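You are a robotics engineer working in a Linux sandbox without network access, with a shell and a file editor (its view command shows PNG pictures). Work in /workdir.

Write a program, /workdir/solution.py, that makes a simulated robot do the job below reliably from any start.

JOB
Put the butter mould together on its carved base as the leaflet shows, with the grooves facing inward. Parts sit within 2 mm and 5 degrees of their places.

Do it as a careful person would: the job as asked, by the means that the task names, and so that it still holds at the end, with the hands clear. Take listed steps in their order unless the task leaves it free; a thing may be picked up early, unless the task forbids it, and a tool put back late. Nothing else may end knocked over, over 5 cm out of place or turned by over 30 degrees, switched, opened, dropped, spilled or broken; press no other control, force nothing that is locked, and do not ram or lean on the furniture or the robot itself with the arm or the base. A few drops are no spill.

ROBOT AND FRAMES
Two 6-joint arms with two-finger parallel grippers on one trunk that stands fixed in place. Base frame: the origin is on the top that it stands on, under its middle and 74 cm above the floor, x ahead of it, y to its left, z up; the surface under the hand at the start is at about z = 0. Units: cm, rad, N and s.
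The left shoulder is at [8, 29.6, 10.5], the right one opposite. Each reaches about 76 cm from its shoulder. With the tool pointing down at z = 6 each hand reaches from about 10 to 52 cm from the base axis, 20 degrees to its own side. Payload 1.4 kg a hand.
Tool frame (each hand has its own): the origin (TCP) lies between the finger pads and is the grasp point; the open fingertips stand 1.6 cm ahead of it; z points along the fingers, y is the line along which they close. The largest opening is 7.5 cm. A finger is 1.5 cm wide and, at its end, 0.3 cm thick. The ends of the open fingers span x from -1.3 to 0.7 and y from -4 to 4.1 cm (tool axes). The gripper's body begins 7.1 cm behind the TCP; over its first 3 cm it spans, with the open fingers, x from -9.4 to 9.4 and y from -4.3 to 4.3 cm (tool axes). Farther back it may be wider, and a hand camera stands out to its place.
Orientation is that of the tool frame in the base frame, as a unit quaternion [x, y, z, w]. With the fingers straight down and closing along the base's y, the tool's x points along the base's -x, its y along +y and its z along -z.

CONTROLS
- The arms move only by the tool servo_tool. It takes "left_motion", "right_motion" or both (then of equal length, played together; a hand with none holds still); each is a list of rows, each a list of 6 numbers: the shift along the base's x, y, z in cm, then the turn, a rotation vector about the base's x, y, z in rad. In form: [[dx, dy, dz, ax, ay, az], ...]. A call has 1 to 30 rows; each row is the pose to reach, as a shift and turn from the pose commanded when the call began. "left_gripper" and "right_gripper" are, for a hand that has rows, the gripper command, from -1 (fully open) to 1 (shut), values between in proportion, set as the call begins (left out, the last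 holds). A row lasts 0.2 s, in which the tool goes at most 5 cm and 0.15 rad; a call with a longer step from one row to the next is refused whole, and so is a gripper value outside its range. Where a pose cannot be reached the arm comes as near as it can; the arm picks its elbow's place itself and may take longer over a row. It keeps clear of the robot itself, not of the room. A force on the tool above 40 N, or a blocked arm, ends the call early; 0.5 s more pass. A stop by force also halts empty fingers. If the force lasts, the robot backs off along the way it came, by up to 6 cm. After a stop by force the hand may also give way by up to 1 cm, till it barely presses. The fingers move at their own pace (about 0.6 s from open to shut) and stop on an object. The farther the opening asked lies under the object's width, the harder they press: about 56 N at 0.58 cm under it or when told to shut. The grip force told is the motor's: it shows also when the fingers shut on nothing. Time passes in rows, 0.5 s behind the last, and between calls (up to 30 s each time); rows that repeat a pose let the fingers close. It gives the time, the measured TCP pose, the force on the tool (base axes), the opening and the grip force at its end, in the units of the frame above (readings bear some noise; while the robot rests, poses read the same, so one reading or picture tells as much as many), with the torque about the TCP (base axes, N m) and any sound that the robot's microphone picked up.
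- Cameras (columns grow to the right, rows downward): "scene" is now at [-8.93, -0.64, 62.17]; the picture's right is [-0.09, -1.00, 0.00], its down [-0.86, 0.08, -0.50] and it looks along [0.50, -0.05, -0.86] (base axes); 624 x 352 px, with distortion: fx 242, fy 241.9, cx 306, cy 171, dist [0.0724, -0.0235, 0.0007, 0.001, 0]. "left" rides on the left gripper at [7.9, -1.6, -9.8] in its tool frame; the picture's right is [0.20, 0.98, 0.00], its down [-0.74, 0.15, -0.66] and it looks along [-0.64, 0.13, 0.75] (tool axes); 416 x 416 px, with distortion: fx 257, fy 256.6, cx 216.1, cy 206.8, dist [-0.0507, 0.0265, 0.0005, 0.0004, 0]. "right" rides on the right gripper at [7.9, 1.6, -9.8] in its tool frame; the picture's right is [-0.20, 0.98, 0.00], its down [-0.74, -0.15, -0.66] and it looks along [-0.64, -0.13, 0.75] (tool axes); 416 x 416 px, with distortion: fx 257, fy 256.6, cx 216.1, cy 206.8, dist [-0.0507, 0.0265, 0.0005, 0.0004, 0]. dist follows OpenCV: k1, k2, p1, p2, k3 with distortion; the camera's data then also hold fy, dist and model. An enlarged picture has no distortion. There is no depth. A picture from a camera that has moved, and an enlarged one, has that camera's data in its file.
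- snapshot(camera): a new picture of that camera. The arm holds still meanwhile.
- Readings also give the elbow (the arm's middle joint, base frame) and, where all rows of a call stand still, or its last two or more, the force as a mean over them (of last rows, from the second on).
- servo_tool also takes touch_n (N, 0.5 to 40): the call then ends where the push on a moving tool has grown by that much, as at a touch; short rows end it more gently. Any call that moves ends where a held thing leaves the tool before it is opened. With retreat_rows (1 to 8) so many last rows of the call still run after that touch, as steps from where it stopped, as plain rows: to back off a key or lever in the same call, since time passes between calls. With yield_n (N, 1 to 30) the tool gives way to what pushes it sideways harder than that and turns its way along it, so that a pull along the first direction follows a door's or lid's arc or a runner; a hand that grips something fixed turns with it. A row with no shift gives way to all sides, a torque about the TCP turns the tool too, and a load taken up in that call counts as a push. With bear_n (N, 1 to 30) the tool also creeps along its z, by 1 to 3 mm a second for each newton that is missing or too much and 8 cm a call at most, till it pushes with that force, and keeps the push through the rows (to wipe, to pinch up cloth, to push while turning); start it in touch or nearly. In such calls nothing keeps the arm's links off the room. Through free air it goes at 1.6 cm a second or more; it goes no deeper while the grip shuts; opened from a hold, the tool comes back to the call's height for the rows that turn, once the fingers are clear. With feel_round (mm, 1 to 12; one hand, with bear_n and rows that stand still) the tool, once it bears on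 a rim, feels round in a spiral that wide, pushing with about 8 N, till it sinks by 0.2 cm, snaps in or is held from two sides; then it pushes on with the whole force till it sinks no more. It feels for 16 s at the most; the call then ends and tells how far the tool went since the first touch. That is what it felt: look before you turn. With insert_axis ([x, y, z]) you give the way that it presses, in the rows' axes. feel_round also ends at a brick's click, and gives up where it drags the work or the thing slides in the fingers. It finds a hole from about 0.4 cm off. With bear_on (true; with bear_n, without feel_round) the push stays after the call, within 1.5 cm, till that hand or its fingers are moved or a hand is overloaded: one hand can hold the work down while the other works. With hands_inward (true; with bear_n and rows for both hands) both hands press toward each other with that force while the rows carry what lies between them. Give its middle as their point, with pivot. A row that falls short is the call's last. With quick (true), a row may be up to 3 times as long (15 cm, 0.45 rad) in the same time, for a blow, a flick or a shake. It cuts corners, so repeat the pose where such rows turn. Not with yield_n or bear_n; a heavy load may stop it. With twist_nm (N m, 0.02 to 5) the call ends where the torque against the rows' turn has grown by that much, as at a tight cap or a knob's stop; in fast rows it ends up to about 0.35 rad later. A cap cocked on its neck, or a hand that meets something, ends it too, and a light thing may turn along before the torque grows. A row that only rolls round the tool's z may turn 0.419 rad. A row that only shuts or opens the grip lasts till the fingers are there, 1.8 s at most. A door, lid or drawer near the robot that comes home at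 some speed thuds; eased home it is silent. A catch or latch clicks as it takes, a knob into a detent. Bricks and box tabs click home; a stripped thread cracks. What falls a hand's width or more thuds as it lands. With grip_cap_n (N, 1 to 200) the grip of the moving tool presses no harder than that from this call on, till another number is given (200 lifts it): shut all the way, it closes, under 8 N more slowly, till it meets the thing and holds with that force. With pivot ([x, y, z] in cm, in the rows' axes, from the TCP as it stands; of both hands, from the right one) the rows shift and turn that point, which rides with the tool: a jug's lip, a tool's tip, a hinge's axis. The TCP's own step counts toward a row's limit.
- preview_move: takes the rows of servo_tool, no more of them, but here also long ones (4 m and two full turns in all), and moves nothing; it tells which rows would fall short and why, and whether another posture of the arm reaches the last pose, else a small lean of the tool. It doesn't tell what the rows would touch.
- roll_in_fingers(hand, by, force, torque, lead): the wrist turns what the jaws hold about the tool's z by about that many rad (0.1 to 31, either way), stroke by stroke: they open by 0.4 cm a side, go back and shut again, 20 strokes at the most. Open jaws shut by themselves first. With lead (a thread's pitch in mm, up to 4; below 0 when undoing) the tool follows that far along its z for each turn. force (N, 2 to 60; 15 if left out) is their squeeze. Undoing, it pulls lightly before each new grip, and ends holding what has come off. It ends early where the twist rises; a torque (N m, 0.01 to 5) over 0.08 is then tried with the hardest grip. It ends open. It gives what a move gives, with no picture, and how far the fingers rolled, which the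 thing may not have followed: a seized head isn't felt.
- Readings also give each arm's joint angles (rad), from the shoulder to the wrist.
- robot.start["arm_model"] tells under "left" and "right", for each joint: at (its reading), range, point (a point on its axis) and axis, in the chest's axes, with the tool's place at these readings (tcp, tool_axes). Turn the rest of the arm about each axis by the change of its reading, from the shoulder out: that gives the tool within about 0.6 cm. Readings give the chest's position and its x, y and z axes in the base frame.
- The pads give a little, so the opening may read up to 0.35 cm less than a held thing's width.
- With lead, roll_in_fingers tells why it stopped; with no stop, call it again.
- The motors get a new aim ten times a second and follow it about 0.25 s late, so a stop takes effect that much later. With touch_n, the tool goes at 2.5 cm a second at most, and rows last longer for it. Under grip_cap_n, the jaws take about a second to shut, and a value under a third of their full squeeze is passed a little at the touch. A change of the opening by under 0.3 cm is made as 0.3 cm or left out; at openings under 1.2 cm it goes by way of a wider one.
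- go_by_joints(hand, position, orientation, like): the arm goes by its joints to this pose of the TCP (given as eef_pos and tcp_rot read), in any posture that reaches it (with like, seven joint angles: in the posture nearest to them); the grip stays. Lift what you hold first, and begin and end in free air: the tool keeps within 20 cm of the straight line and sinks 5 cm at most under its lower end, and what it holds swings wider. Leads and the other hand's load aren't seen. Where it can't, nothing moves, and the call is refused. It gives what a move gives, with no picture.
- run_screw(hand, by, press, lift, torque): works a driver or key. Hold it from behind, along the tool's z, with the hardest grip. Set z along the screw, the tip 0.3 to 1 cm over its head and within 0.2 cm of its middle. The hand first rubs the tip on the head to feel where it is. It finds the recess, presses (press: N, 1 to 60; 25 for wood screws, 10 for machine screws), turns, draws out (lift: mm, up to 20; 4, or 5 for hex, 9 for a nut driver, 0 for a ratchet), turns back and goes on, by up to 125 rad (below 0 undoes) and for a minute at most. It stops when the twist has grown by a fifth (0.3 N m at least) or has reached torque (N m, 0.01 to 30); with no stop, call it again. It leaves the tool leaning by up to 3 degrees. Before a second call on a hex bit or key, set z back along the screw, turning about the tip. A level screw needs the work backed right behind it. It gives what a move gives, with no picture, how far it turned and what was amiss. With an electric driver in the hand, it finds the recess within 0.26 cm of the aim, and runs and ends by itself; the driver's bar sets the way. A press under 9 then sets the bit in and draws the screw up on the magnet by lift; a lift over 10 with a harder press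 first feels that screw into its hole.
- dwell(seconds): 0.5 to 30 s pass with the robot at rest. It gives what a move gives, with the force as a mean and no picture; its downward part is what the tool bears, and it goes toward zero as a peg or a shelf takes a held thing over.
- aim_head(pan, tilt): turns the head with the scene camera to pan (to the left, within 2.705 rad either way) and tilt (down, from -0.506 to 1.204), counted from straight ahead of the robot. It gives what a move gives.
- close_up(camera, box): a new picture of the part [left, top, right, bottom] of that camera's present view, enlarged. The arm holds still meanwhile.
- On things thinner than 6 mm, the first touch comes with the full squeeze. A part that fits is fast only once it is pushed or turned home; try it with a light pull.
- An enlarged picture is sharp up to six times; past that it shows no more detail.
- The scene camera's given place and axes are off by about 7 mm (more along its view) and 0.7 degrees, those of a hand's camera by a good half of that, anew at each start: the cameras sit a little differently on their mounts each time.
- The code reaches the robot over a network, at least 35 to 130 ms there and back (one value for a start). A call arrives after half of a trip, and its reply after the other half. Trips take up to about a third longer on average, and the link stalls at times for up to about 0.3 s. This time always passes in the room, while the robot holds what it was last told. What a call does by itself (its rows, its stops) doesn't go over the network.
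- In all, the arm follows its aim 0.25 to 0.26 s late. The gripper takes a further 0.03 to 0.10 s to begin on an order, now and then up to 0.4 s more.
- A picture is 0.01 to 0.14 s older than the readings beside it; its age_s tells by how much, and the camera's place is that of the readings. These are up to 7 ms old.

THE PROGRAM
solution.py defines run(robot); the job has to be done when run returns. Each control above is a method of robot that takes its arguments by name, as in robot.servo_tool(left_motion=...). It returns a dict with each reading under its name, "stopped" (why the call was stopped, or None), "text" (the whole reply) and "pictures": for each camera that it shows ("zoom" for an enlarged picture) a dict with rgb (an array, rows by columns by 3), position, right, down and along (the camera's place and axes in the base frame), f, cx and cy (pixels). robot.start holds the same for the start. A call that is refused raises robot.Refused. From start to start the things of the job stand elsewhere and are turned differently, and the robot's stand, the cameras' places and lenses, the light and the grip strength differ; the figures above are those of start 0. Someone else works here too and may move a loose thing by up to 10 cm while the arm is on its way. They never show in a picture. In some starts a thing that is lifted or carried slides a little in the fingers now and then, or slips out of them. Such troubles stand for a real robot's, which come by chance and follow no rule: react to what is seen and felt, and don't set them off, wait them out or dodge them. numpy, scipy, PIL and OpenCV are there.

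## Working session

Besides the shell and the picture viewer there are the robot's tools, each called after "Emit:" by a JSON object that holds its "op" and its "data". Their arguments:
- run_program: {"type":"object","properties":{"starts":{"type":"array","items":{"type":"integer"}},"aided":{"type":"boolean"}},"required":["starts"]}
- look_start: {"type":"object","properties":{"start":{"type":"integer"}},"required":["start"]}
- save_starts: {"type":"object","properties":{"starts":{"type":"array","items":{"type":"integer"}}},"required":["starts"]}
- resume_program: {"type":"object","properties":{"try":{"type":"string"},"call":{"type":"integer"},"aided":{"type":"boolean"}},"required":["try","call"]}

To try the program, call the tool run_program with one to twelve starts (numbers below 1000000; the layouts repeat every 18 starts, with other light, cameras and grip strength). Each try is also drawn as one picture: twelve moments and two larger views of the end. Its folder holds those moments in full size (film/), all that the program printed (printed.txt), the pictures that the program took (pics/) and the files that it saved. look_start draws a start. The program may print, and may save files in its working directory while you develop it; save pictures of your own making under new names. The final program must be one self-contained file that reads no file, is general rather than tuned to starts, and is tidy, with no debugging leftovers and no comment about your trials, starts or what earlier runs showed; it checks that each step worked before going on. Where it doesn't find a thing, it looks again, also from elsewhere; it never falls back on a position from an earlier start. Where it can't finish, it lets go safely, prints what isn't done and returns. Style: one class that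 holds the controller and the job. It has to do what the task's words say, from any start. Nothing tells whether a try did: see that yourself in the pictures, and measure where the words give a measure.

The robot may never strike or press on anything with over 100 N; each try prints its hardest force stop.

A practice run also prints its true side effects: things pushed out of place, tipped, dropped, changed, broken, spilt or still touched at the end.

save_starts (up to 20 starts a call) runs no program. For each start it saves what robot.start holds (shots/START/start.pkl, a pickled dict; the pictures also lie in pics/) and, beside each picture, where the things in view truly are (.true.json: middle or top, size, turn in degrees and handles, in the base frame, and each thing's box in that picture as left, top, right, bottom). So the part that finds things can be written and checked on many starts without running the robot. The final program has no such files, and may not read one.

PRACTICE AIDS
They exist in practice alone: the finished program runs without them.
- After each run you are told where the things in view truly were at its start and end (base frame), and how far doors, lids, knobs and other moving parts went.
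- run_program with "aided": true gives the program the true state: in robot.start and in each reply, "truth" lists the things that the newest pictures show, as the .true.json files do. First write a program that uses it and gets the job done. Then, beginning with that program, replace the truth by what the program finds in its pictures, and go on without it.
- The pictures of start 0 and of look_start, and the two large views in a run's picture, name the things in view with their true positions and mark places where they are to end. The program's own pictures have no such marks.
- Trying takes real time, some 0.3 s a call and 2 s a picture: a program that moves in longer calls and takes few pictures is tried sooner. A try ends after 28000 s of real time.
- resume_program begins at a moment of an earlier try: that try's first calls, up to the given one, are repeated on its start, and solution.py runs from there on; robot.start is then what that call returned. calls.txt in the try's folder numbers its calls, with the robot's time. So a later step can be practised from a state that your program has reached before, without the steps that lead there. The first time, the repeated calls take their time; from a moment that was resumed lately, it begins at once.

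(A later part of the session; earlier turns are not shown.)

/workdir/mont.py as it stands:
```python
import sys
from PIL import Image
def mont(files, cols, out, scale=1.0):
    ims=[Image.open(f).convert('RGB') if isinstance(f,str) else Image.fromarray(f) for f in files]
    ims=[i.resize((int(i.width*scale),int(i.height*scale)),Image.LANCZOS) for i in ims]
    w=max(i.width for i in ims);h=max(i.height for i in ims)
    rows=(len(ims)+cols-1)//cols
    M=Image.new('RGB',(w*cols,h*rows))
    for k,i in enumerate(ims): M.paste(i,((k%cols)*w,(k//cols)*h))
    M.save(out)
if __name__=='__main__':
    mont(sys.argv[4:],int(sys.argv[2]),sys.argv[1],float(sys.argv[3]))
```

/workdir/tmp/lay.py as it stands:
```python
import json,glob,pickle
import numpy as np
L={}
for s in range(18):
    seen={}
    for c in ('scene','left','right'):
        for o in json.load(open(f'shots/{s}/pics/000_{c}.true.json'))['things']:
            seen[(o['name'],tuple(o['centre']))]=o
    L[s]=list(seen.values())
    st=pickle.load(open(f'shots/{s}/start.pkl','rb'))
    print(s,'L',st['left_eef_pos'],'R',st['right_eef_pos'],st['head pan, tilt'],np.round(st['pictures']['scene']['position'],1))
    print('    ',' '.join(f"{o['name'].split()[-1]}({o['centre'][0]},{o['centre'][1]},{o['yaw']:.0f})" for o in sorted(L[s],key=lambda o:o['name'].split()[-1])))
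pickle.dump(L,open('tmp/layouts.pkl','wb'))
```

```bash
cd /workdir && cat src/d_arm.py src/e_room.py
```

```text
# ---------------------------------------------------------------- arms

SHOULDERS = {"left": (6, 30, 10.5), "right": (6, -30, 10.5)}
LOW = np.array([-2.55, -1.536, -1.536, -1.536, -1.536, -2.06])
HIGH = np.array([2.55, 2.06, 1.483, 1.536, 1.536, 2.06])
AXES = [2, 1, 1, 1, 2, 0]
OFFSETS = [(0, 0, 0), (2, 0, 0), (0, 0, 26.4), (24.5, 0, 6), (7.4, 0, 0), (0, 0, 0)]
FLANGE = pose((16.63, 0, -4.4), [[0, 0, 1], [0, 1, 0], [-1, 0, 0]])
DOWN = np.diag([-1.0, 1.0, -1.0])
SWEEP = np.array([40, 40, 35, 20, 18, 9])
FULL_OPENING = 7.5
TIP = np.array([0.1, 0, 1.3])
FINGER = np.array([(-4.55, 0.11, -3.5), (-0.59, -0.09, 1.2), (0.76, -0.09, 1.2),
                   (0.76, 0.2, 1.2), (0.75, 0.67, -1.41), (0.8, 1.7, -4.0)])
FOOT = shape([(-5, 3.3, -10.3, 10.3, -10.5, -9), (-5, 5, -5, 5, -10.5, 4)])
LIMBS = {1: shape([(-4, 4, -4.5, 4.5, -3, 31)]),
         2: shape([(-4, 8, -4, 4, -4, 9.5), (6, 26, -3.2, 3.2, 2.8, 9.2)]),
         3: shape([(-3.5, 11, -3.7, 3.7, -3.5, 8)]),
         6: shape([(-7.6, -1.2, -3.2, 3.2, -19, -10), (-9.4, 0.8, -4.3, 4.3, -10, -5.6),
                   (0, 10.2, -3.3, 3.3, -12.4, -9.2)])}
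PAWS = shape([(-5, 0.8, -5.5, 5.5, -5.6, 1.4)])


def chain(root, angles):
    """The frames of an arm's six links and of its tool, for any number of postures."""
    frames, frame = [], root
    for axis, offset, angle in zip(AXES, OFFSETS, np.moveaxis(np.asarray(angles, float), -1, 0)):
        joint = np.tile(pose(offset), angle.shape + (1, 1))
        a, b = (axis + 1) % 3, (axis + 2) % 3
        joint[..., a, a] = joint[..., b, b] = np.cos(angle)
        joint[..., b, a], joint[..., a, b] = np.sin(angle), -np.sin(angle)
        frame = frame @ joint
        frames.append(frame)
    return np.stack(frames + [frame @ FLANGE], -3)


def posture(root, tools):
    """The joint angles that bring the tool to the poses; NaN where the arm is too short."""
    wrist = inverse(root) @ tools @ inverse(FLANGE)
    x, y, z = np.moveaxis(wrist[..., :3, 3], -1, 0)
    yaw = np.arctan2(y, x)
    cos, sin = np.cos(yaw)[..., None], np.sin(yaw)[..., None]
    outward = cos * wrist[..., 0, :3] + sin * wrist[..., 1, :3]
    sideways = cos * wrist[..., 1, :3] - sin * wrist[..., 0, :3]
    pitch = np.arctan2(-wrist[..., 2, 0], outward[..., 0])
    reach, rise = np.hypot(x, y) - 2 - 7.4 * np.cos(pitch), z + 7.4 * np.sin(pitch)
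    span = np.hypot(reach, rise)
    with np.errstate(invalid="ignore"):
        upper = np.arctan2(rise, reach) + np.arccos((26.4 ** 2 + span ** 2 - 24.5 ** 2 - 6 ** 2) / (52.8 * span))
    fore = np.arctan2(6, 24.5) - np.arctan2(rise - 26.4 * np.sin(upper), reach - 26.4 * np.cos(upper))
    return np.stack([yaw, np.pi / 2 - upper, fore + upper - np.pi / 2, pitch - fore,
                     np.arcsin(np.clip(sideways[..., 0], -1, 1)),
                     np.arctan2(-sideways[..., 2], sideways[..., 1])], -1)


def leeway(angles):
    """How far the postures stay from the joints' limits and from a stretched elbow."""
    free = np.minimum(angles - LOW, HIGH - angles).min(-1)
    return np.nan_to_num(np.minimum(free, (angles[..., 2] + 1.1) / 2), nan=-1.0)


def balls(solid, margin):
    """Spheres (x, y, z, radius) that fill the solid's boxes and mark their corners."""
    out = []
    for box in solid.boxes:
        radius = (box[1] - box[0]).min() / 2
        counts = np.ceil((box[1] - box[0]) / max(2 * radius, 1.5) + 0.5).astype(int)
        lines = [np.unique(np.linspace(a + radius, b - radius, n).round(3)) for a, b, n in zip(*box, counts)]
        out += [(*centre, radius + margin) for centre in itertools.product(*lines)]
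        out += [(*corner, margin / 2) for corner in corners(box)]
    return np.array(out)


def finger_balls(opening):
    levels = [(TIP[2], -0.65, 0.3, 0.02), (0.5, -1.2, 0.42, 0.1), (-0.4, -2, 0.55, 0.2), (-1.4, -2.8, 0.75, 0.3),
              (-2.7, -3.9, 1.25, 0.4), (-4, -5, 1.8, 0.5), (-5.6, -9.3, 2.3, 0.5)]
    out = []
    for (z, back, thickness, margin), side in itertools.product(levels, (1, -1)):
        for x in np.linspace(back, 0.8, min(5, int(2.5 - back))):
            out.append((x, side * (opening / 2 + thickness), z, margin))
            if z > -2:
                out.append((x, side * opening / 2, z, min(margin, 0.15)))
    return np.array(out)


LIMB_BALLS = {index: balls(solid, 1.0) for index, solid in LIMBS.items()}


def box_distance(points, boxes):
    beyond = np.maximum(boxes[..., 0, :] - points, points - boxes[..., 1, :])
    return np.sqrt((np.maximum(beyond, 0) ** 2).sum(-1)) + np.minimum(beyond.max(-1), 0)


def clearance(frames, spheres, things, floor=-np.inf):
    """For each frame, the free distance (up to 5 cm) between the spheres that it carries and the things."""
    points = spheres[:, :3] @ frames[:, :3, :3].transpose(0, 2, 1) + frames[:, None, :3, 3]
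    radii = spheres[:, 3]
    least = np.minimum((points[..., 2] - radii).min(1) - floor, 5.0)
    middle = spheres[:, :3].mean(0)
    extent = (np.linalg.norm(spheres[:, :3] - middle, axis=1) + radii).max()
    middles = frames[:, :3, :3] @ middle + frames[:, :3, 3]
    for thing in things:
        into = inverse(thing.pose)
        near = np.flatnonzero(box_distance(carry(into, middles), thing.shape.bounds) - extent < least)
        if len(near):
            local = carry(into, points[near])
            free = box_distance(local, thing.shape.bounds) - radii
            rows, columns = np.nonzero(free < least[near, None])
            free[rows, columns] = box_distance(local[rows, columns, None], thing.shape.boxes).min(1) - radii[columns]
            least[near] = np.minimum(least[near], free.min(1))
    return least


# ---------------------------------------------------------------- the room

CELL = 0.5
MAP_CORNER = np.array([-30.0, -90.0])
MAP_SIZE = (300, 360)
POLE = [block(np.eye(4), (-5, 4.5, -4.8, 4.8, 0, 9)),
        block(pose((0, 0, 5), turn(Y * -0.3)), (-3.5, 3.5, -3.5, 3.5, 0, 70))]


def map_layers(view, robot):
    """Seen from above: where the picture shows the table, something pale, the floor, or anything else."""
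    cells = np.stack(np.meshgrid(*map(np.arange, MAP_SIZE), [0]), -1)[:, :, 0] * CELL + np.r_[MAP_CORNER, 0]
    pixels, depth = project(view, cells)
    shown = cv2.dilate(silhouette(view, robot), np.ones((7, 7))) == 0
    table = np.hypot(view.red, view.yellow) < 0.11
    pale = ~table & (view.red < 0.25) & (view.yellow < 0)
    floor = view.red - view.yellow > 0.36
    classes = np.dstack([table, pale, floor, ~table]) & shown[..., None]
    pixels = pixels.astype(np.float32)
    layers = cv2.remap(classes.astype(np.float32), pixels[..., 0], pixels[..., 1], cv2.INTER_LINEAR)
    return (layers > 0.5) & (depth > 20)[..., None]


def cell_place(cells):
    return np.asarray(cells, float) * CELL + MAP_CORNER


def disc(radius):
    size = 2 * round(radius / CELL) + 1
    return cv2.getStructuringElement(cv2.MORPH_ELLIPSE, (size, size))


def table_outline(layers):
    """The table's corners, in map cells."""
    table = cv2.morphologyEx(layers[..., 0].astype(np.uint8), cv2.MORPH_OPEN, disc(1))
    _, labels, stats, _ = cv2.connectedComponentsWithStats(table)
    large = 1 + np.flatnonzero(stats[1:, cv2.CC_STAT_AREA] * CELL ** 2 > 40)
    if not len(large):
        raise RuntimeError("the table is not in view")
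    return cv2.approxPolyDP(cv2.convexHull(cv2.findNonZero(np.isin(labels, large).astype(np.uint8))), 4, True)[:, 0]


def find_walls(layers, rim):
    """A wall stands on each edge of the table behind which there is something pale and no floor."""
    walls = []
    for start, end in zip(rim, np.roll(rim, -1, 0)):
        along = unit(end - start)
        outward = np.array([along[1], -along[0]])
        probes = (np.linspace(start, end, 60) + outward * 3 / CELL).astype(int)
        probes = probes[((probes >= 0) & (probes < MAP_SIZE)).all(1)]
        _, pale, floor, _ = layers[probes[:, 1], probes[:, 0]].sum(0) * norm(end - start) * CELL / 60
        if pale > 10 and floor < 0.1 * pale:
            frame = flat_pose(*cell_place((start + end) / 2), 0, np.arctan2(outward[1], outward[0]))
            walls.append(block(frame, (-1.5, 50, -100, 100, -50, 150)))
    return walls


def find_leaflet(layers, inside):
    """The leaflet, from its foot: a straight pale edge of 42 cm with table before and beside it."""
    pale = layers[..., 1] & (cv2.erode(inside, disc(4)) > 0)
    evidence = pale.astype(np.float32) - layers[..., 0]
    x, y = np.meshgrid(*[np.arange(-48, 49) * CELL] * 2)
    best = (0, None)
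    for yaw in np.arange(-180, 180, 2) * DEG:
        along, behind = x * np.cos(yaw) + y * np.sin(yaw), y * np.cos(yaw) - x * np.sin(yaw)
        face = (np.abs(along) < 21) & (behind > 0) & (behind < 1.5)
        around = (np.abs(along) < 23) & (behind > -1.5) & (behind < np.where(np.abs(along) < 21, 0, 1))
        pattern = np.where(face, 1 / face.sum(), -0.3 * around / around.sum()).astype(np.float32)
        _, score, _, cell = cv2.minMaxLoc(cv2.matchTemplate(evidence, pattern, cv2.TM_CCORR))
        if score > best[0]:
            best = (score, flat_pose(*cell_place(np.add(cell, 48)), 0, yaw))
    if best[0] < 0.7:
        return []
    return [block(best[1] @ pose(rotation=turn(X * -27 * DEG)), (-22, 22, -1, 25, -12, 31))]


def find_clutter(layers, free):
    """Low blocks round whatever else covers the table where it should be free."""
    rest = cv2.morphologyEx((layers[..., 3] & free).astype(np.uint8), cv2.MORPH_OPEN, disc(1.5))
    clutter = []
    for contour in cv2.findContours(rest, cv2.RETR_EXTERNAL, cv2.CHAIN_APPROX_SIMPLE)[0]:
        if cv2.contourArea(contour) * CELL ** 2 > 25:
            middle, size, angle = cv2.minAreaRect(contour)
            a, b = np.array(size) * CELL / 2 + 1
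            clutter.append(block(flat_pose(*cell_place(middle), 0, angle * DEG), (-a, a, -b, b, 0, 13)))
    return clutter
```

```bash
cd /workdir && cat src/f_parts.py src/g_hand.py
```

```text
# ---------------------------------------------------------------- finding parts

RESTS = {"base": [(0, 0, 0)],
         "side": [(0, 0, 0), (90, 0, 0), (-90, 0, 0)],
         "board": [(0, 0, 0), (0, 90, 0), (90, 0, 0)],
         "tie": [(0, 0, 0), (0, 90, 0), (0, 180, 0)],
         "plunger": [(0, 0, 0), (101, 0, 0), (0, 118, 0)]}


def vertices(kind):
    return np.concatenate(SHAPES[kind].hulls)


def middle_of(part):
    return carry(part.pose, part.shape.bounds.mean(0))


def on_table(kind, rotation, place):
    """The pose in which the part stands on the table, so turned, with its middle over the place."""
    middle = rotation @ SHAPES[kind].bounds.mean(0)
    return pose((place[0] - middle[0], place[1] - middle[1], -(vertices(kind) @ rotation[2]).min()), rotation)


def new_part(kind, frame):
    return Record(kind=kind, shape=SHAPES[kind], pose=frame, rest=frame, seat=None)


def levelled(frame, rest):
    """The rotation of the rest pose, turned about the vertical to match the frame."""
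    return turn(Z * gap(frame, rest)[5]) @ rest[:3, :3]


def table_link(part, shift, angle, rise=0.02):
    return link(part, None, part.rest, (shift, shift, rise, 0.004, 0.004, angle), part.shape.bounds.mean(0))


def wood_left(view, known):
    """Where the picture shows wood or brass that the known things don't account for."""
    covered = cv2.dilate(silhouette(view, known), np.ones((5, 5))) > 0
    return cv2.morphologyEx(((view.wood > 0.5) & ~covered).astype(np.uint8), cv2.MORPH_OPEN, np.ones((2, 2)))


def patches(view, mask, least_area):
    """The patches of the mask that cover at least that many square cm; scale is in pixels per cm."""
    joined = cv2.morphologyEx(mask.astype(np.uint8), cv2.MORPH_CLOSE, np.ones((5, 5)))
    count, labels, stats, middles = cv2.connectedComponentsWithStats(joined)
    out = []
    for label in range(1, count):
        left, top, width, height, area = stats[label]
        place = ground_point(view, middles[label], 2)
        scale = view.focal[0] / max(project(view, place)[1], 1)
        if area > least_area * scale ** 2:
            out.append(Record(place=place, box=np.array([left, top, left + width, top + height]), scale=scale,
                              mask=labels == label, area=area / scale ** 2))
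    return out


def guesses(view, patch, kind, rest, known):
    """The two poses in which a part of this kind, resting that way, covers the patch best."""
    scale = min(1.0, 5 / patch.scale)
    size = tuple(np.round(view.size * scale).astype(int))
    bare = np.where((silhouette(view, known) > 0) | view.grey, 0, 1 - view.wood)
    layers = cv2.resize(np.dstack([patch.mask, bare]).astype(np.float32), size, interpolation=cv2.INTER_AREA)
    left, top, right, bottom = (patch.box * scale).astype(int) + (0, 0, 80, 80)
    layers = np.pad(layers, ((40, 40), (40, 40), (0, 0)))[top:bottom, left:right]
    found = []
    for yaw in np.arange(0, 180 if kind != "plunger" and rest == (0, 0, 0) else 360, 7.5):
        part = new_part(kind, on_table(kind, turn(Z * yaw * DEG) @ turn(np.array(rest) * DEG), patch.place))
        mask = silhouette(view, [part], scale)
        x, y, width, height = cv2.boundingRect(mask)
        if not width or width + 4 > layers.shape[1] or height + 4 > layers.shape[0]:
            continue
        mask = np.pad(mask[y:y + height, x:x + width], 2)
        ring = cv2.dilate(mask, np.ones((5, 5))) - mask
        pattern = np.dstack([mask / mask.sum(), 0.5 * ring / ring.sum() - mask / mask.sum()]).astype(np.float32)
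        _, score, _, corner = cv2.minMaxLoc(cv2.matchTemplate(layers, pattern, cv2.TM_CCORR))
        shift = (np.add(corner, (left - 38, top - 38)) - (x, y)) / scale
        middle = middle_of(part)
        place = ground_point(view, project(view, middle)[0] + shift, middle[2])
        found.append((score, yaw, on_table(kind, part.pose[:3, :3], place)))
    found = sorted((entry for entry in found if entry[0] > 0.5), key=lambda entry: -entry[0])
    others = [entry for entry in found if 20 < (entry[1] - found[0][1]) % 180 < 160 and entry[0] > 0.85 * found[0][0]]
    return [entry[2] for entry in found[:1] + others[:1]]


def spot(view, patch, kinds, known):
    """The part of one of these kinds whose edges and outline match the patch best, or None."""
    best, most = None, 3.0
    unexplained = ~view.grey & (silhouette(view, known) == 0)
    for kind, rest in [(kind, rest) for kind in kinds for rest in RESTS[kind]]:
        for frame, angle in itertools.product(guesses(view, patch, kind, rest, known), (0, np.pi)[:1 + (kind == "side")]):
            part = new_part(kind, swing(carry(frame, SHAPES[kind].bounds.mean(0)), Z * angle) @ frame)
            result = fit([view], known + [part], [table_link(part, 1, 0.2, 0.6)], (8, 5, 3, 2), 4)
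            seen, part.share = support(result, [part])
            inside = (cv2.erode(silhouette(view, [part]), np.ones((3, 3))) > 0) & unexplained
            if not inside.any() or part.share < 0.5:
                continue
            brass = np.median((view.yellow - view.red)[inside]) > 0
            merit = seen * (part.share - 0.5) * 4 / patch.scale + (5 * view.wood[inside] - 4).sum() / patch.scale ** 2 / 2
            merit *= (1.0 if rest == (0, 0, 0) else 0.85) * (1.0 if brass == (kind == "tie") else 0.5)
            part.info = (seen, round(part.share, 2), round(view.wood[inside].mean(), 2), np.median((view.yellow - view.red)[inside]))
            if merit > most:
                height = middle_of(new_part(kind, frame))[2]
                place = ground_point(view, project(view, middle_of(part))[0], height)
                part.pose = part.rest = on_table(kind, levelled(part.pose, part.rest), place)
                best, most = part, merit
    return best


# ---------------------------------------------------------------- hand cameras

def finger_outline(opening):
    """Points on the rims of both fingers, and the way along the rim that has the finger on its right."""
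    shares = (np.linspace(0.08, 0.8, 14), np.linspace(0.3, 0.7, 3), [0.5], np.linspace(0.1, 0.85, 8),
              np.linspace(0.2, 0.8, 8))
    spans = np.diff(FINGER, axis=0)
    points = np.array([start + span * s for start, span, own in zip(FINGER, spans, shares) for s in own])
    ways = np.repeat(spans, [len(own) for own in shares], 0)
    points = points + Y * opening / 2
    return np.r_[points, points * (1, -1, 1)], np.r_[ways, ways * (-1, 1, -1)]


def true_mount(picture, mount, opening):
    """Where a hand's camera truly sits, from the dark fingers in its picture; and the share of rim that fits."""
    view = make_view(picture, Record(pose=np.eye(4)), mount, TABLE_TINT)
    light = cv2.GaussianBlur(view.layers[..., 0], (0, 0), 0.5)
    points, ways = finger_outline(opening)
    spread, step = np.repeat([0.4, 0.005], 3), np.zeros(6)
    taps = np.arange(-3, 3.01, 0.5)
    slope = (taps * np.exp(-taps ** 2 / 1.6) / 1.55)[None]
    rows = np.arange(len(points))
    for reach in (18, 12, 7, 4, 2.5, 2):
        pixels = project(view, points, nudge(mount, step * spread))[0]
        across = unit(project(view, points + 0.01 * ways, nudge(mount, step * spread))[0] - pixels)[:, ::-1] * (1, -1)
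        offsets = np.arange(-reach - 3, reach + 3.01, 0.5)
        grid = (pixels[:, None] + across[:, None] * offsets[:, None]).astype(np.float32)
        profile = cv2.remap(light, grid[..., 0], grid[..., 1], cv2.INTER_LINEAR, borderMode=cv2.BORDER_REPLICATE)
        rise = cv2.filter2D(profile, -1, slope)
        contrast = (rise / (cv2.blur(profile, (13, 1)) + 0.004))[:, 6:-6]
        near = contrast.argmax(1)[:, None] + np.arange(3, 10)
        weights = np.maximum(rise[rows[:, None], near], 1e-6) ** 4
        edges = pixels + across * ((weights * offsets[near]).sum(1) / weights.sum(1))[:, None]
        clear = ramp(contrast.max(1), 0.1, 0.4)

        def misses(guess):
            return ((project(view, points, nudge(mount, guess * spread))[0] - edges) * across).sum(1)

        step = least_squares(lambda guess: np.r_[np.arctan(misses(guess) / (0.3 * reach)) * clear * 1.5, guess], step).x
    return nudge(mount, step * spread), float(np.mean((np.abs(misses(step)) < 0.8) & (clear > 0.5)))
```

```bash
cd /workdir && cat src/m_core.py src/n_survey.py
```

```text
# ---------------------------------------------------------------- the controller and the job

COUNTS = {"base": 1, "plunger": 1, "side": 2, "board": 2, "tie": 2}
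FOLDED = np.array([0, -0.5, 0, 1.45, 0, 0])
HEADROOM = 8.5


class MouldBuilder:
    """Drives both arms and the cameras, and does the job. A step that fails raises RuntimeError."""

    def __init__(self, robot):
        self.robot, self.readings = robot, robot.start
        self.chance = np.random.default_rng(1)
        self.arms = [self.new_arm(name) for name in SHOULDERS]
        self.head = Record(pose=np.eye(4), tint=TABLE_TINT, aim=robot.start["head pan, tilt"], wide=None)
        self.parts, self.room, self.clutter = [], [], []
        self.table = self.bare = None

    # ------------------------------------------------------------ arms

    def new_arm(self, name):
        """root and bias correct the readings to where the arm truly is; doubt is their covariance."""
        home, aim, picture = pose(SHOULDERS[name]), self.read_pose(name), self.readings["pictures"][name]
        arm = Record(name=name, home=home, aim=aim, root=home, bias=np.zeros(6), load=None, opening=FULL_OPENING,
                     doubt=np.diag(np.repeat([1.0, 0.02, 0.03], [3, 3, 6]) ** 2), tint=TABLE_TINT,
                     looked_from=posture(home, aim), mount=inverse(aim) @ camera_pose(picture), mount_fit=0)
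        self.calibrate(arm, picture)
        return arm

    def calibrate(self, arm, picture):
        mount, share = true_mount(picture, arm.mount, self.width(arm))
        if share > max(arm.mount_fit, 0.4):
            arm.mount, arm.mount_fit = mount, share

    def read_pose(self, name):
        return pose(self.readings[f"{name}_eef_pos"], Rotation.from_quat(self.readings[f"{name}_tcp_rot"]).as_matrix())

    def width(self, arm):
        return self.readings[f"{arm.name}_gripper_width"]

    def angles(self, arm):
        return posture(arm.home, self.read_pose(arm.name))

    def frames(self, arm, angles=None):
        return chain(arm.root, (self.angles(arm) if angles is None else angles) + arm.bias)

    def tool(self, arm):
        return self.frames(arm)[6]

    def angles_for(self, arm, tools):
        return posture(arm.root, tools) - arm.bias

    def body(self, arm):
        frames = self.frames(arm)
        return [Record(pose=frames[6], shape=PAWS)] + [Record(pose=frames[k], shape=s) for k, s in LIMBS.items()]

    def fixtures(self):
        return POLE + [Record(pose=arm.home, shape=FOOT) for arm in self.arms]

    def room_for(self, arm, angles, opening, grip=None, without=None, floor=0.0):
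        """The free distance round the arm in each posture. grip is a load's shape and pose in the hand."""
        frames = self.frames(arm, angles)
        other = next(other for other in self.arms if other is not arm)
        parts = [part for part in self.parts if part is not without and part is not arm.load]
        things = self.room + self.clutter + POLE + self.body(other) + parts
        spheres = np.r_[LIMB_BALLS[6], finger_balls(opening)]
        if grip is not None:
            load = balls(grip.shape, 0.1)
            spheres = np.r_[spheres, np.c_[carry(grip.pose, load[:, :3]), load[:, 3]]]
        free = [clearance(frames[:, 6], spheres, things + self.fixtures()[len(POLE):], floor),
                clearance(inverse(frames[:, 1]) @ frames[:, 6], spheres, [Record(pose=np.eye(4), shape=LIMBS[1])]) + 1]
        free += [clearance(frames[:, k], LIMB_BALLS[k], things) for k in (1, 2, 3)]
        return np.min(free, 0)

    def room_now(self, arm, angles, floor=0.0):
        if arm.load is None:
            return self.room_for(arm, angles, arm.opening, floor=floor)
        return self.room_for(arm, angles, self.width(arm), Record(shape=arm.load.shape, pose=arm.load.in_hand), floor=floor)

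    # ------------------------------------------------------------ moving

    def command(self, arm, tools, **options):
        """Plays the read-frame poses as rows. Tells whether they all ran."""
        rows = [gap(tool, arm.aim).round(5).tolist() for tool in tools]
        reply = self.readings = self.robot.servo_tool(**{f"{arm.name}_motion": rows}, **options)
        complete = not reply["stopped"] and not any("out of reach" in key for key in reply)
        arm.aim = tools[-1] if complete else self.read_pose(arm.name)
        if arm.load is not None:
            arm.load.pose = self.tool(arm) @ arm.load.in_hand
            if self.width(arm) < arm.load.gripped - 0.45:
                self.parts.remove(arm.load)
                kind, arm.load = arm.load.kind, None
                raise RuntimeError(f"the {kind} slipped out of the fingers")
        return complete

    def drive(self, arm, postures, pace=3.5, **options):
        """Moves through the postures, stopping at each corner, by at most pace cm a row."""
        path = np.r_[[posture(arm.home, arm.aim)], postures]
        path = np.concatenate([np.linspace(a, b, 20)[1:] for a, b in zip(path, path[1:])])
        tools = np.r_[[arm.aim], chain(arm.home, path)[:, 6]]
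        steps = np.array([gap(b, a) for a, b in zip(tools, tools[1:])])
        effort = np.maximum(np.linalg.norm(steps[:, :3], axis=1), np.linalg.norm(steps[:, 3:], axis=1) * 26)
        done = np.cumsum(effort + 1e-9) / pace
        count = int(np.ceil(done[-1]))
        shares = np.r_[0.4, np.arange(1, count + 1) + 0.1, count + 0.5][:count + 2] / (count + 0.5) if count > 2 \
            else np.arange(1, count + 1) / count
        rows = np.stack([np.interp(shares * done[-1], done, column) for column in path.T], -1)
        for part in np.array_split(chain(arm.home, rows)[:, 6], -(-len(rows) // 20)):
            if not self.command(arm, part, **options):
                raise RuntimeError(f"the {arm.name} arm was stopped: {self.readings['stopped'] or 'out of reach'}")

    def route(self, arm, goal, margin, floor):
        """Postures that lead to the goal in straight joint moves that keep the margin, where the ends allow it."""
        ends = np.array([self.angles(arm), goal])
        allowed = self.room_now(arm, ends, floor) - 0.15

        def passable(first, second):
            line = np.linspace(first, second, int(norm((second - first) * SWEEP) / 1.5) + 2)
            away = np.linalg.norm((line[:, None] - ends) * SWEEP, axis=2)
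            needed = np.minimum((allowed + 0.15 * np.maximum(away - 12, 0)).min(1), margin)
            return (self.room_now(arm, line, floor) >= needed).all()

        if passable(*ends):
            return [goal]
        shares = self.chance.uniform(-0.3, 1.3, (400, 1)).clip(0, 1)
        scatter = self.chance.normal((0, -0.5, 0.1, 0, 0, 0), (0.4, 0.6, 0.6, 0.4, 0.3, 0.4), (400, 6))
        nodes = ends[0] + (ends[1] - ends[0]) * shares + scatter * self.chance.uniform(0.05, 1, (400, 1))
        nodes = nodes[leeway(nodes) > 0.04]
        nodes = np.r_[ends, nodes[self.room_now(arm, nodes, floor) > min(allowed.min() + 1, margin)][:150]]
        lengths = np.linalg.norm((nodes[:, None] - nodes) * SWEEP, axis=2) + 3
        lengths[0, 1] = lengths[1, 0] = 0
        checked = set()
        for _ in range(600):
            onward = dijkstra(lengths, indices=1, return_predecessors=True)[1]
            if onward[0] < 0:
                break
            path = [0]
            while path[-1] != 1:
                path.append(onward[path[-1]])
            for a, b in zip(path, path[1:]):
                if (a, b) not in checked and not passable(nodes[a], nodes[b]):
                    lengths[a, b] = lengths[b, a] = 0
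                    break
                checked.add((a, b))
            else:
                return nodes[path[1:]]
        raise RuntimeError(f"no free way for the {arm.name} arm")

    def travel(self, arm, goal, margin=2.0, floor=HEADROOM, pace=3.5):
        for stop in self.route(arm, goal, margin, floor):
            self.drive(arm, [stop], pace)

    def raised(self, arm, tool):
        """A posture close above the tool pose, with the hand and its load over everything on the table."""
        outward = unit((tool[:3, 3] - arm.root[:3, 3]) * (1, 1, 0))
        moves = np.array(list(itertools.product(np.arange(0, 19, 1.5), (0, 3, 7), np.arange(0, 0.9, 0.09))))
        tools = np.array([nudge(tool, np.r_[Z * up - outward * back, np.cross(outward, Z) * tilt])
                          for up, back, tilt in moves])
        angles = self.angles_for(arm, tools)
        usable = leeway(angles) > 0.04
        if not usable.any():
            raise RuntimeError(f"the {arm.name} arm cannot rise")
        angles, costs = angles[usable], moves[usable] @ (0.3, 0.7, 10)
        return angles[np.argmin(costs - 10 * np.minimum(self.room_now(arm, angles, HEADROOM), 2.2))]

    def rise(self, arm):
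        if self.room_now(arm, self.angles(arm)[None], HEADROOM)[0] < 1.5:
            self.travel(arm, self.raised(arm, self.tool(arm)), 1.0, 0.0, 2.0)

    def park(self, arm, azimuth=0.6):
        goal = FOLDED + np.eye(6)[0] * azimuth * np.sign(arm.home[1, 3])
        if norm(self.angles(arm) - goal) > 0.1:
            self.rise(arm)
            self.travel(arm, goal)

    def set_opening(self, arm, opening):
        self.command(arm, [arm.aim], **{f"{arm.name}_gripper": float(np.clip(1 - 2 * opening / FULL_OPENING, -1, 1))})
        arm.opening = opening

    # ------------------------------------------------------------ the scene camera

    def scene_view(self, picture):
        self.head.tint = table_tint(picture["rgb"], self.head.tint)
        return make_view(picture, self.head, camera_pose(picture), self.head.tint)

    def turn_head(self, pan):
        """A wide view, with the head turned by pan from where it looks at the work."""
        aim = np.add(self.head.aim, (pan, 0))
        if norm(aim - self.readings["head pan, tilt"]) > 0.02:
            self.readings = self.robot.aim_head(pan=float(aim[0]), tilt=float(aim[1]))
            self.head.pose = np.eye(4)
        self.head.wide = self.scene_view(self.robot.snapshot(camera="scene")["pictures"]["scene"])
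        return self.head.wide

    def head_link(self):
        return link(self.head, None, np.eye(4), (0.5, 0.5, 0.5, 0.01, 0.01, 0.01), self.head.wide.mount[:3, 3])

    def zoom_box(self, box, power):
        """The box of the wide view, widened to the picture's proportions and enlarged by power at most."""
        size = self.head.wide.size
        span = size * np.clip(((box[2:] - box[:2] + 10) / size).max(), 1 / power, 1)
        corner = np.clip((box[:2] + box[2:] - span) / 2, 0, size - span)
        return np.r_[corner, corner + span].astype(int)

    def zoom(self, box):
        return self.scene_view(self.robot.close_up(camera="scene", box=box.tolist())["pictures"]["zoom"])

    def robot_blocks(self):
        return self.fixtures() + [piece for arm in self.arms for piece in self.body(arm)]

    def map_room(self):
        """Finds the table, the walls and the leaflet."""
        views = [self.turn_head(pan) for pan in (0.6, -0.6, 0)]
        layers = np.any([map_layers(view, self.robot_blocks()) for view in views], 0)
        layers[..., 1:] &= ~layers[..., :1]
        rim = table_outline(layers)
        self.table = cv2.fillConvexPoly(np.zeros(layers.shape[:2], np.uint8), rim, 1)
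        self.room = find_walls(layers, rim) + find_leaflet(layers, self.table)
        self.layers = layers

    def on_the_table(self, view):
        """Where the view looks at the table within the arms' reach, and not at the leaflet."""
        places = ground_point(view, np.dstack(np.meshgrid(*map(np.arange, view.size))), 2)
        cells = ((places[..., :2] - MAP_CORNER) / CELL).astype(np.float32)
        inside = cv2.remap(self.table, cells[..., 0], cells[..., 1], cv2.INTER_NEAREST) > 0
        near = np.min([np.linalg.norm(places - arm.home[:3, 3], axis=-1) for arm in self.arms], 0) < 82
        faces = [block(thing.pose, (-21, 21, 0, 1, 0.5, 30)) for thing in self.room if thing.pose[2, 2] < 0.99]
        return inside & near & (silhouette(view, faces) == 0)

    def missing(self):
        return [kind for kind, count in COUNTS.items() if sum(part.kind == kind for part in self.parts) < count]

    def close_views(self, wide):
        """Enlarged views of all the wood and brass that the wide view shows on the table."""
        tinted = (wide.red + 0.25 * wide.yellow > 0.17) & (wide.yellow > 0) & self.on_the_table(wide)
        boxes = []
        for patch in sorted(patches(wide, tinted, 4), key=lambda patch: -norm(patch.box[2:] - patch.box[:2])):
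            if not any((box[:2] < patch.box[:2] - 4).all() and (box[2:] > patch.box[2:] + 4).all() for box in boxes):
                boxes.append(self.zoom_box(patch.box, 3.5))
        return [self.zoom(box) for box in boxes]

    def identify(self, views):
        """Adds the parts that the views show and that aren't known yet."""
        found = []
        for view in views:
            region, tried = self.on_the_table(view), []
            for _ in range(8):
                fresh = [patch for patch in patches(view, wood_left(view, self.parts + found) & region, 5)
                         if in_frame(view, patch.box.reshape(2, 2), 1).all()
                         and not any(norm(patch.box - box) < 8 for box in tried)]
                if not fresh:
                    break
                tried.append(fresh[0].box)
                part = spot(view, fresh[0], self.missing(), self.parts + found)
                found += [part] if part else []
        for part in sorted(found, key=lambda part: -part.share):
            if part.kind in self.missing():
                self.parts.append(part)
```

```bash
cd /workdir; cat solution.py; cat dev.py; cat tmp/t_det.py; cat build.py
```

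```text
import sys,pickle
sys.path.insert(0,'/workdir')
from built import *
class Log:
    def __init__(s,r): s.r=r; s.start=r.start; s.Refused=r.Refused; s.log=[('start',{},r.start)]
    def __getattr__(s,n):
        def f(**kw):
            x=getattr(s.r,n)(**kw); s.log.append((n,kw,x)); return x
        return f
def run(robot):
    r=Log(robot); b=MouldBuilder(r)
    for arm in b.arms:
        b.drive(arm,[FOLDED+np.eye(6)[0]*b.angles(arm)[0]])
        b.park(arm)
    b.map_room()
    z=b.close_views(b.head.wide)
    print(len(z),len(b.room),b.readings['time'])
    pickle.dump(r.log,open('log.pkl','wb'))
import sys,pickle,json,time,glob,os
sys.path.insert(0,'/workdir')
from mont import mont
def load_src(names=None):
    import build,importlib
    open('/workdir/built.py','w').write(build.source())
    import built
    return vars(built)
def draw(G,view,things,scale=2,marks=None):
    import cv2,numpy as np
    im=cv2.resize(view.rgb,None,fx=scale,fy=scale,interpolation=cv2.INTER_CUBIC)
    if marks is None:
        if not things: return im
        m=G['outline'](view,things,4)
        for p in m.pixels: cv2.circle(im,tuple(np.round(((p+.5)*scale-.5)*8).astype(int)),4,(0,255,255),-1,cv2.LINE_AA,3)
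    else:
        for p,o,me in zip(marks.pixels,marks.open,marks.met):
            c=(90,90,255) if not o else (0,255,0) if me else (255,0,0)
            cv2.circle(im,tuple(np.round(((p+.5)*scale-.5)*8).astype(int)),8,c,-1,cv2.LINE_AA,3)
    return im
class Replay:
    def __init__(s,log): s.log=log; s.i=1; s.start=log[0][2]; s.Refused=KeyError
    def __getattr__(s,n):
        def f(**kw):
            e=s.log[s.i]; assert e[0]==n,(s.i,e[0],n); s.i+=1; return e[2]
        return f
def truth_of(layout,G):
    import numpy as np
    return [G['new_part'](o['name'].split()[-1],G['flat_pose'](*o['centre'][:2],0,np.radians(o['yaw']))) for o in layout if o['name'].split()[-1] in G['SHAPES']]
def compare(G,parts,truth):
    import numpy as np
    out=[]
    for p in parts:
        t=min((t for t in truth if t.kind==p.kind),key=lambda t:np.linalg.norm(t.pose[:3,3]-p.pose[:3,3]))
        g=min((G['gap'](p.pose,t.pose@G['flat_pose'](0,0,0,a)) for a in((0,) if p.kind=='side' else(0,np.pi))),key=lambda g:np.linalg.norm(g[3:]))
        out.append(np.r_[g[:3],np.degrees(g[3:])])
    return np.array(out)
import sys; sys.path.insert(0,'/workdir')
from dev import *
G=load_src(); globals().update(G)
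np.set_printoptions(precision=2,suppress=True,linewidth=170)
LAY=pickle.load(open('tmp/layouts.pkl','rb'))
for d in sorted(glob.glob('runs/00[89]_start*')):
    s=int(d.split('start')[1])
    if sys.argv[1:] and str(s) not in sys.argv[1:]: continue
    log=pickle.load(open(d+'/log.pkl','rb')); r=Replay(log); b=MouldBuilder(r)
    r.i=[e[0] for e in log].index('aim_head'); b.readings=log[r.i-1][2]
    b.map_room()
    views=[b.scene_view(e[2]['pictures']['zoom']) for e in log[r.i:]]
    t=time.time(); b.identify(views); t=time.time()-t
    for p in b.parts: p.rest=p.pose
    res=fit(views,b.parts,[b.head_link()]+[table_link(p,1,.1) for p in b.parts],(3,2,2),4)
    C=compare(G,b.parts,truth_of(LAY[s],G))
    print(s,'t',round(t,1),'missing',b.missing(),'mean',C.mean(0)[[0,1,5]],'spread',np.abs(C-C.mean(0)).max(0)[[0,1,5]],'head',gap(b.head.pose@b.head.wide.mount,b.head.wide.mount))
    print('   ',' '.join(f"{p.kind}:{p.info[0]},{p.info[1]:.2f},{p.info[2]:.2f},{p.info[3]:.2f}"+(' BAD'+str(c) if abs(c[3:]).max()>5 else '') for p,c in zip(b.parts,C)))
    if sys.argv[1:]: mont([draw(G,m.view,b.parts,1,m) for m in res.found],3,'tmp/a.png')
import glob
def source(): return ''.join(open(f).read() for f in sorted(glob.glob('/workdir/src/*.py')))
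if __name__=='__main__':
    open('/workdir/built.py','w').write(source())
```

View /workdir/start0/pics/000_scene.png

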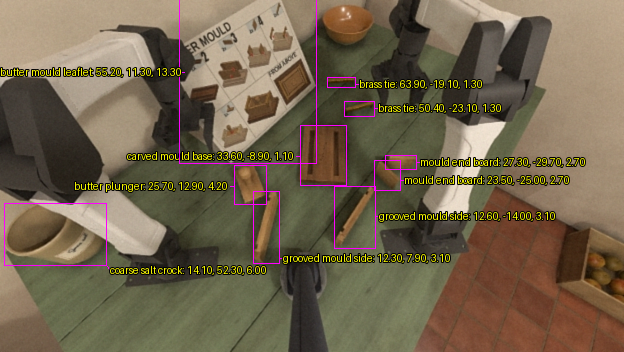

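```bash
cd /workdir && python3 tmp/lay.py; ls runs; ls runs/009_start0; cat runs/009_start0/calls.txt | head -30
```

```text
0 L [29.98, 24.26, 11.47] R [39.72, -29.68, 11.87] [-0.091, 1.044] [-8.9 -0.6 62.2]
     base(33.6,-8.9,-9) board(23.5,-25.0,-60) board(27.3,-29.7,-10) crock(14.1,52.3,-30) leaflet(55.2,11.3,-43) plunger(25.7,12.9,-161) side(12.6,-14.0,-41) side(12.3,7.9,-15) tie(50.4,-23.1,14) tie(63.9,-19.1,180)
1 L [39.9, 29.69, 12.25] R [30.48, -29.78, 12.52] [0.538, 0.822] [-8.7  4.4 63.9]
     base(30.2,32.6,-49) board(26.6,12.2,-170) board(25.1,-3.6,-137) bowl(23.5,-43.3,135) leaflet(63.4,-0.9,-136) plunger(61.2,24.0,-140) side(53.7,39.7,-130) side(58.8,35.3,-148) tie(31.6,1.7,-13) tie(44.7,9.4,162)
2 L [38.72, 22.08, 12.54] R [39.77, -29.66, 11.79] [-0.325, 0.993] [-8.9 -2.4 62.5]
     base(34.4,-16.7,44) board(37.2,-31.5,-31) board(42.3,-41.9,-52) crock(14.1,45.3,-30) leaflet(59.2,-4.2,-46) plunger(20.7,15.5,58) side(8.8,-10.9,-6) side(17.7,-6.7,-36) tie(48.8,-28.9,62) tie(57.0,-41.2,164)
3 L [30.6, 29.72, 12.6] R [19.8, -62.56, 11.74] [-0.382, 0.988] [-9.  -2.8 62.6]
     base(36.5,-16.7,-141) board(46.2,-36.6,-75) board(56.3,-30.2,-45) crock(21.2,45.3,-30) leaflet(57.4,1.1,-51) plunger(28.3,12.6,46) side(17.8,-9.7,-30) side(24.0,1.0,-26) tie(74.4,-30.3,-99) tie(64.4,-35.8,-140)
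4 L [30.66, 29.72, 17.91] R [39.68, -29.72, 11.84] [-0.51, 0.972] [-9.4 -3.7 62.7]
     base(30.3,-27.0,49) board(43.8,-31.7,-50) board(50.1,-40.1,-37) crock(21.2,45.3,-30) leaflet(53.7,13.2,-45) plunger(42.3,-0.3,149) side(15.1,-4.8,-61) side(20.9,2.8,-31) tie(40.7,-13.2,177) tie(65.6,-28.2,-84)
5 L [30.57, 29.67, 12.78] R [39.78, -29.74, 12.75] [-0.106, 0.993] [-8.6 -0.8 62.5]
     base(42.4,-12.8,-20) board(51.2,-31.3,-72) board(57.8,-36.3,-56) crock(21.2,45.3,-30) leaflet(62.0,3.6,-45) plunger(38.9,21.7,83) side(13.2,-16.9,-70) side(25.7,7.0,-38) tie(68.9,-29.4,23) tie(28.8,-21.5,35)
6 L [30.67, 29.66, 17.88] R [39.87, -29.69, 12.22] [-0.117, 1.096] [-9.3 -0.8 61.8]
     base(25.4,-9.6,-140) board(35.4,-31.5,-53) board(35.3,-38.9,-22) crock(10.6,48.8,-30) leaflet(51.6,8.1,-44) plunger(21.6,23.5,-43) side(3.7,-14.1,-36) side(10.7,4.5,-73) tie(46.8,-22.2,16) tie(16.2,-24.6,110)
7 L [39.66, 29.71, 11.36] R [38.78, -22.05, 12.18] [0.531, 0.962] [-9.   4.1 62.2]
     base(44.6,20.7,-28) board(18.7,23.8,-144) board(25.8,2.9,-113) bowl(23.5,-36.3,135) leaflet(60.0,0.9,-137) plunger(30.3,37.6,122) side(51.3,50.1,-113) side(63.1,32.1,-161) tie(37.3,3.5,-164) tie(31.2,10.2,-33)
8 L [30.54, 29.71, 12.6] R [39.71, -29.69, 11.85] [-0.433, 1.063] [-9.7 -2.9 62. ]
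     base(46.7,-16.8,33) board(30.4,-31.6,-69) board(47.8,-40.2,-41) crock(21.2,45.3,-30) leaflet(61.9,1.6,-43) plunger(27.3,12.1,89) side(18.5,-17.1,-35) side(19.3,-4.8,-82) tie(27.8,-15.8,9) tie(54.7,-47.1,84)
9 L [30.6, 29.71, 17.83] R [39.69, -29.65, 11.89] [-0.077, 1.066] [-9.1 -0.5 62. ]
     base(36.8,-3.8,146) board(32.3,-30.7,-30) board(40.6,-33.6,-5) crock(14.1,52.3,-30) leaflet(49.9,14.5,-46) plunger(21.6,11.3,-127) side(10.4,2.0,-51) side(13.3,5.8,-45) tie(56.2,-33.2,77) tie(24.0,-10.2,-172)
10 L [29.51, 24.37, 14.67] R [39.74, -29.72, 11.85] [-0.145, 1.031] [-8.9 -1.  62.3]
     base(31.8,-18.2,-116) board(48.6,-21.0,-77) board(41.5,-30.1,-4) crock(14.1,52.3,-30) leaflet(53.2,11.2,-46) plunger(21.9,15.8,86) side(12.1,-10.0,-76) side(14.6,2.4,-29) tie(45.5,-8.0,-149) tie(56.5,-15.4,174)
11 L [38.81, 22.03, 10.72] R [39.72, -29.69, 11.85] [-0.12, 1.07] [-9.1 -0.8 62. ]
     base(39.1,-14.5,-78) board(44.6,-30.6,-71) board(56.0,-30.3,-7) crock(21.2,45.3,-30) leaflet(62.6,-1.8,-51) plunger(29.5,3.7,135) side(14.1,-4.1,-37) side(20.3,-2.5,-50) tie(44.3,-40.3,-125) tie(65.7,-36.7,-114)
12 L [39.48, 29.71, 11.76] R [30.34, -29.72, 12.58] [0.548, 0.829] [-8.8  4.4 63.9]
     base(43.6,18.6,121) board(35.3,6.5,-172) board(28.7,11.5,-132) bowl(23.5,-43.3,135) leaflet(61.5,-3.4,-136) plunger(64.1,24.8,-177) side(43.6,40.6,-118) side(59.8,33.7,-136) tie(34.8,-4.4,69) tie(19.4,14.9,-33)
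13 L [30.48, 29.69, 13.12] R [39.64, -29.67, 12.38] [-0.435, 1.011] [-9.4 -3.1 62.4]
     base(36.3,-24.2,-176) board(49.2,-33.6,-33) board(58.6,-35.2,-30) crock(21.2,45.3,-30) leaflet(59.5,6.0,-46) plunger(25.6,10.7,-34) side(12.3,-15.1,-43) side(21.9,1.0,-38) tie(57.1,-19.1,-22) tie(37.6,-2.7,46)
14 L [30.53, 29.67, 13.45] R [39.47, -29.66, 12.1] [0.005, 1.066] [-9.1  0.  62. ]
     base(41.4,-13.8,-150) board(37.1,-34.8,-65) board(54.9,-36.6,-69) crock(21.2,45.3,-30) leaflet(60.7,4.7,-46) plunger(31.2,3.4,-108) side(16.5,-9.5,-34) side(20.4,-1.4,-45) tie(56.2,-21.5,-38) tie(67.2,-28.6,66)
15 L [30.6, 29.68, 12.41] R [39.76, -29.58, 11.73] [0.117, 0.965] [-8.4  0.9 62.8]
     base(37.8,-15.7,150) board(50.6,-28.9,-84) board(39.9,-37.6,-72) crock(21.2,45.3,-30) leaflet(56.7,6.8,-41) plunger(31.9,5.5,-25) side(13.4,-7.4,-35) side(19.7,1.8,-36) tie(71.2,-26.7,63) tie(60.6,-34.8,-139)
16 L [39.79, 29.66, 12.23] R [30.6, -29.54, 12.37] [0.592, 0.974] [-9.7  4.2 62.7]
     base(41.6,10.4,-88) board(19.6,10.4,-155) board(29.6,-0.6,-145) bowl(23.5,-43.3,135) leaflet(60.2,-5.8,-135) plunger(59.7,21.2,157) side(42.8,45.0,-134) side(56.9,35.2,-123) tie(24.1,27.5,-93) tie(12.9,-0.7,158)
17 L [30.61, 29.77, 12.57] R [39.69, -29.7, 11.81] [-0.405, 0.958] [-8.9 -3.  62.8]
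     base(43.1,-11.7,33) board(42.8,-32.9,-39) board(60.5,-36.1,-56) crock(21.2,45.3,-30) leaflet(63.7,2.2,-44) plunger(26.2,-26.2,96) side(15.3,-14.1,-31) side(30.3,10.9,-22) tie(55.3,-17.7,159) tie(73.6,-30.9,68)
001_start0
003_start0
004_start13
005_start13
006_start13
007_start13
008_start3
008_start7
008_start9
009_start0
009_start1
009_start11
009_start12
009_start16
009_start2
009_start4
009_start6
calls.txt
film
film.png
log.pkl
pics
printed.txt
solution.py
1 2.2 s servo_tool
2 4.6 s servo_tool
3 6.9 s servo_tool
4 9.0 s servo_tool
5 10.4 s aim_head
6 10.5 s snapshot
7 12.3 s aim_head
8 12.4 s snapshot
9 13.8 s aim_head
10 13.9 s snapshot
11 14.3 s close_up
12 14.3 s close_up
13 14.4 s close_up
14 14.5 s close_up
15 14.5 s close_up
16 14.6 s close_up
17 14.7 s close_up
18 14.8 s close_up
```

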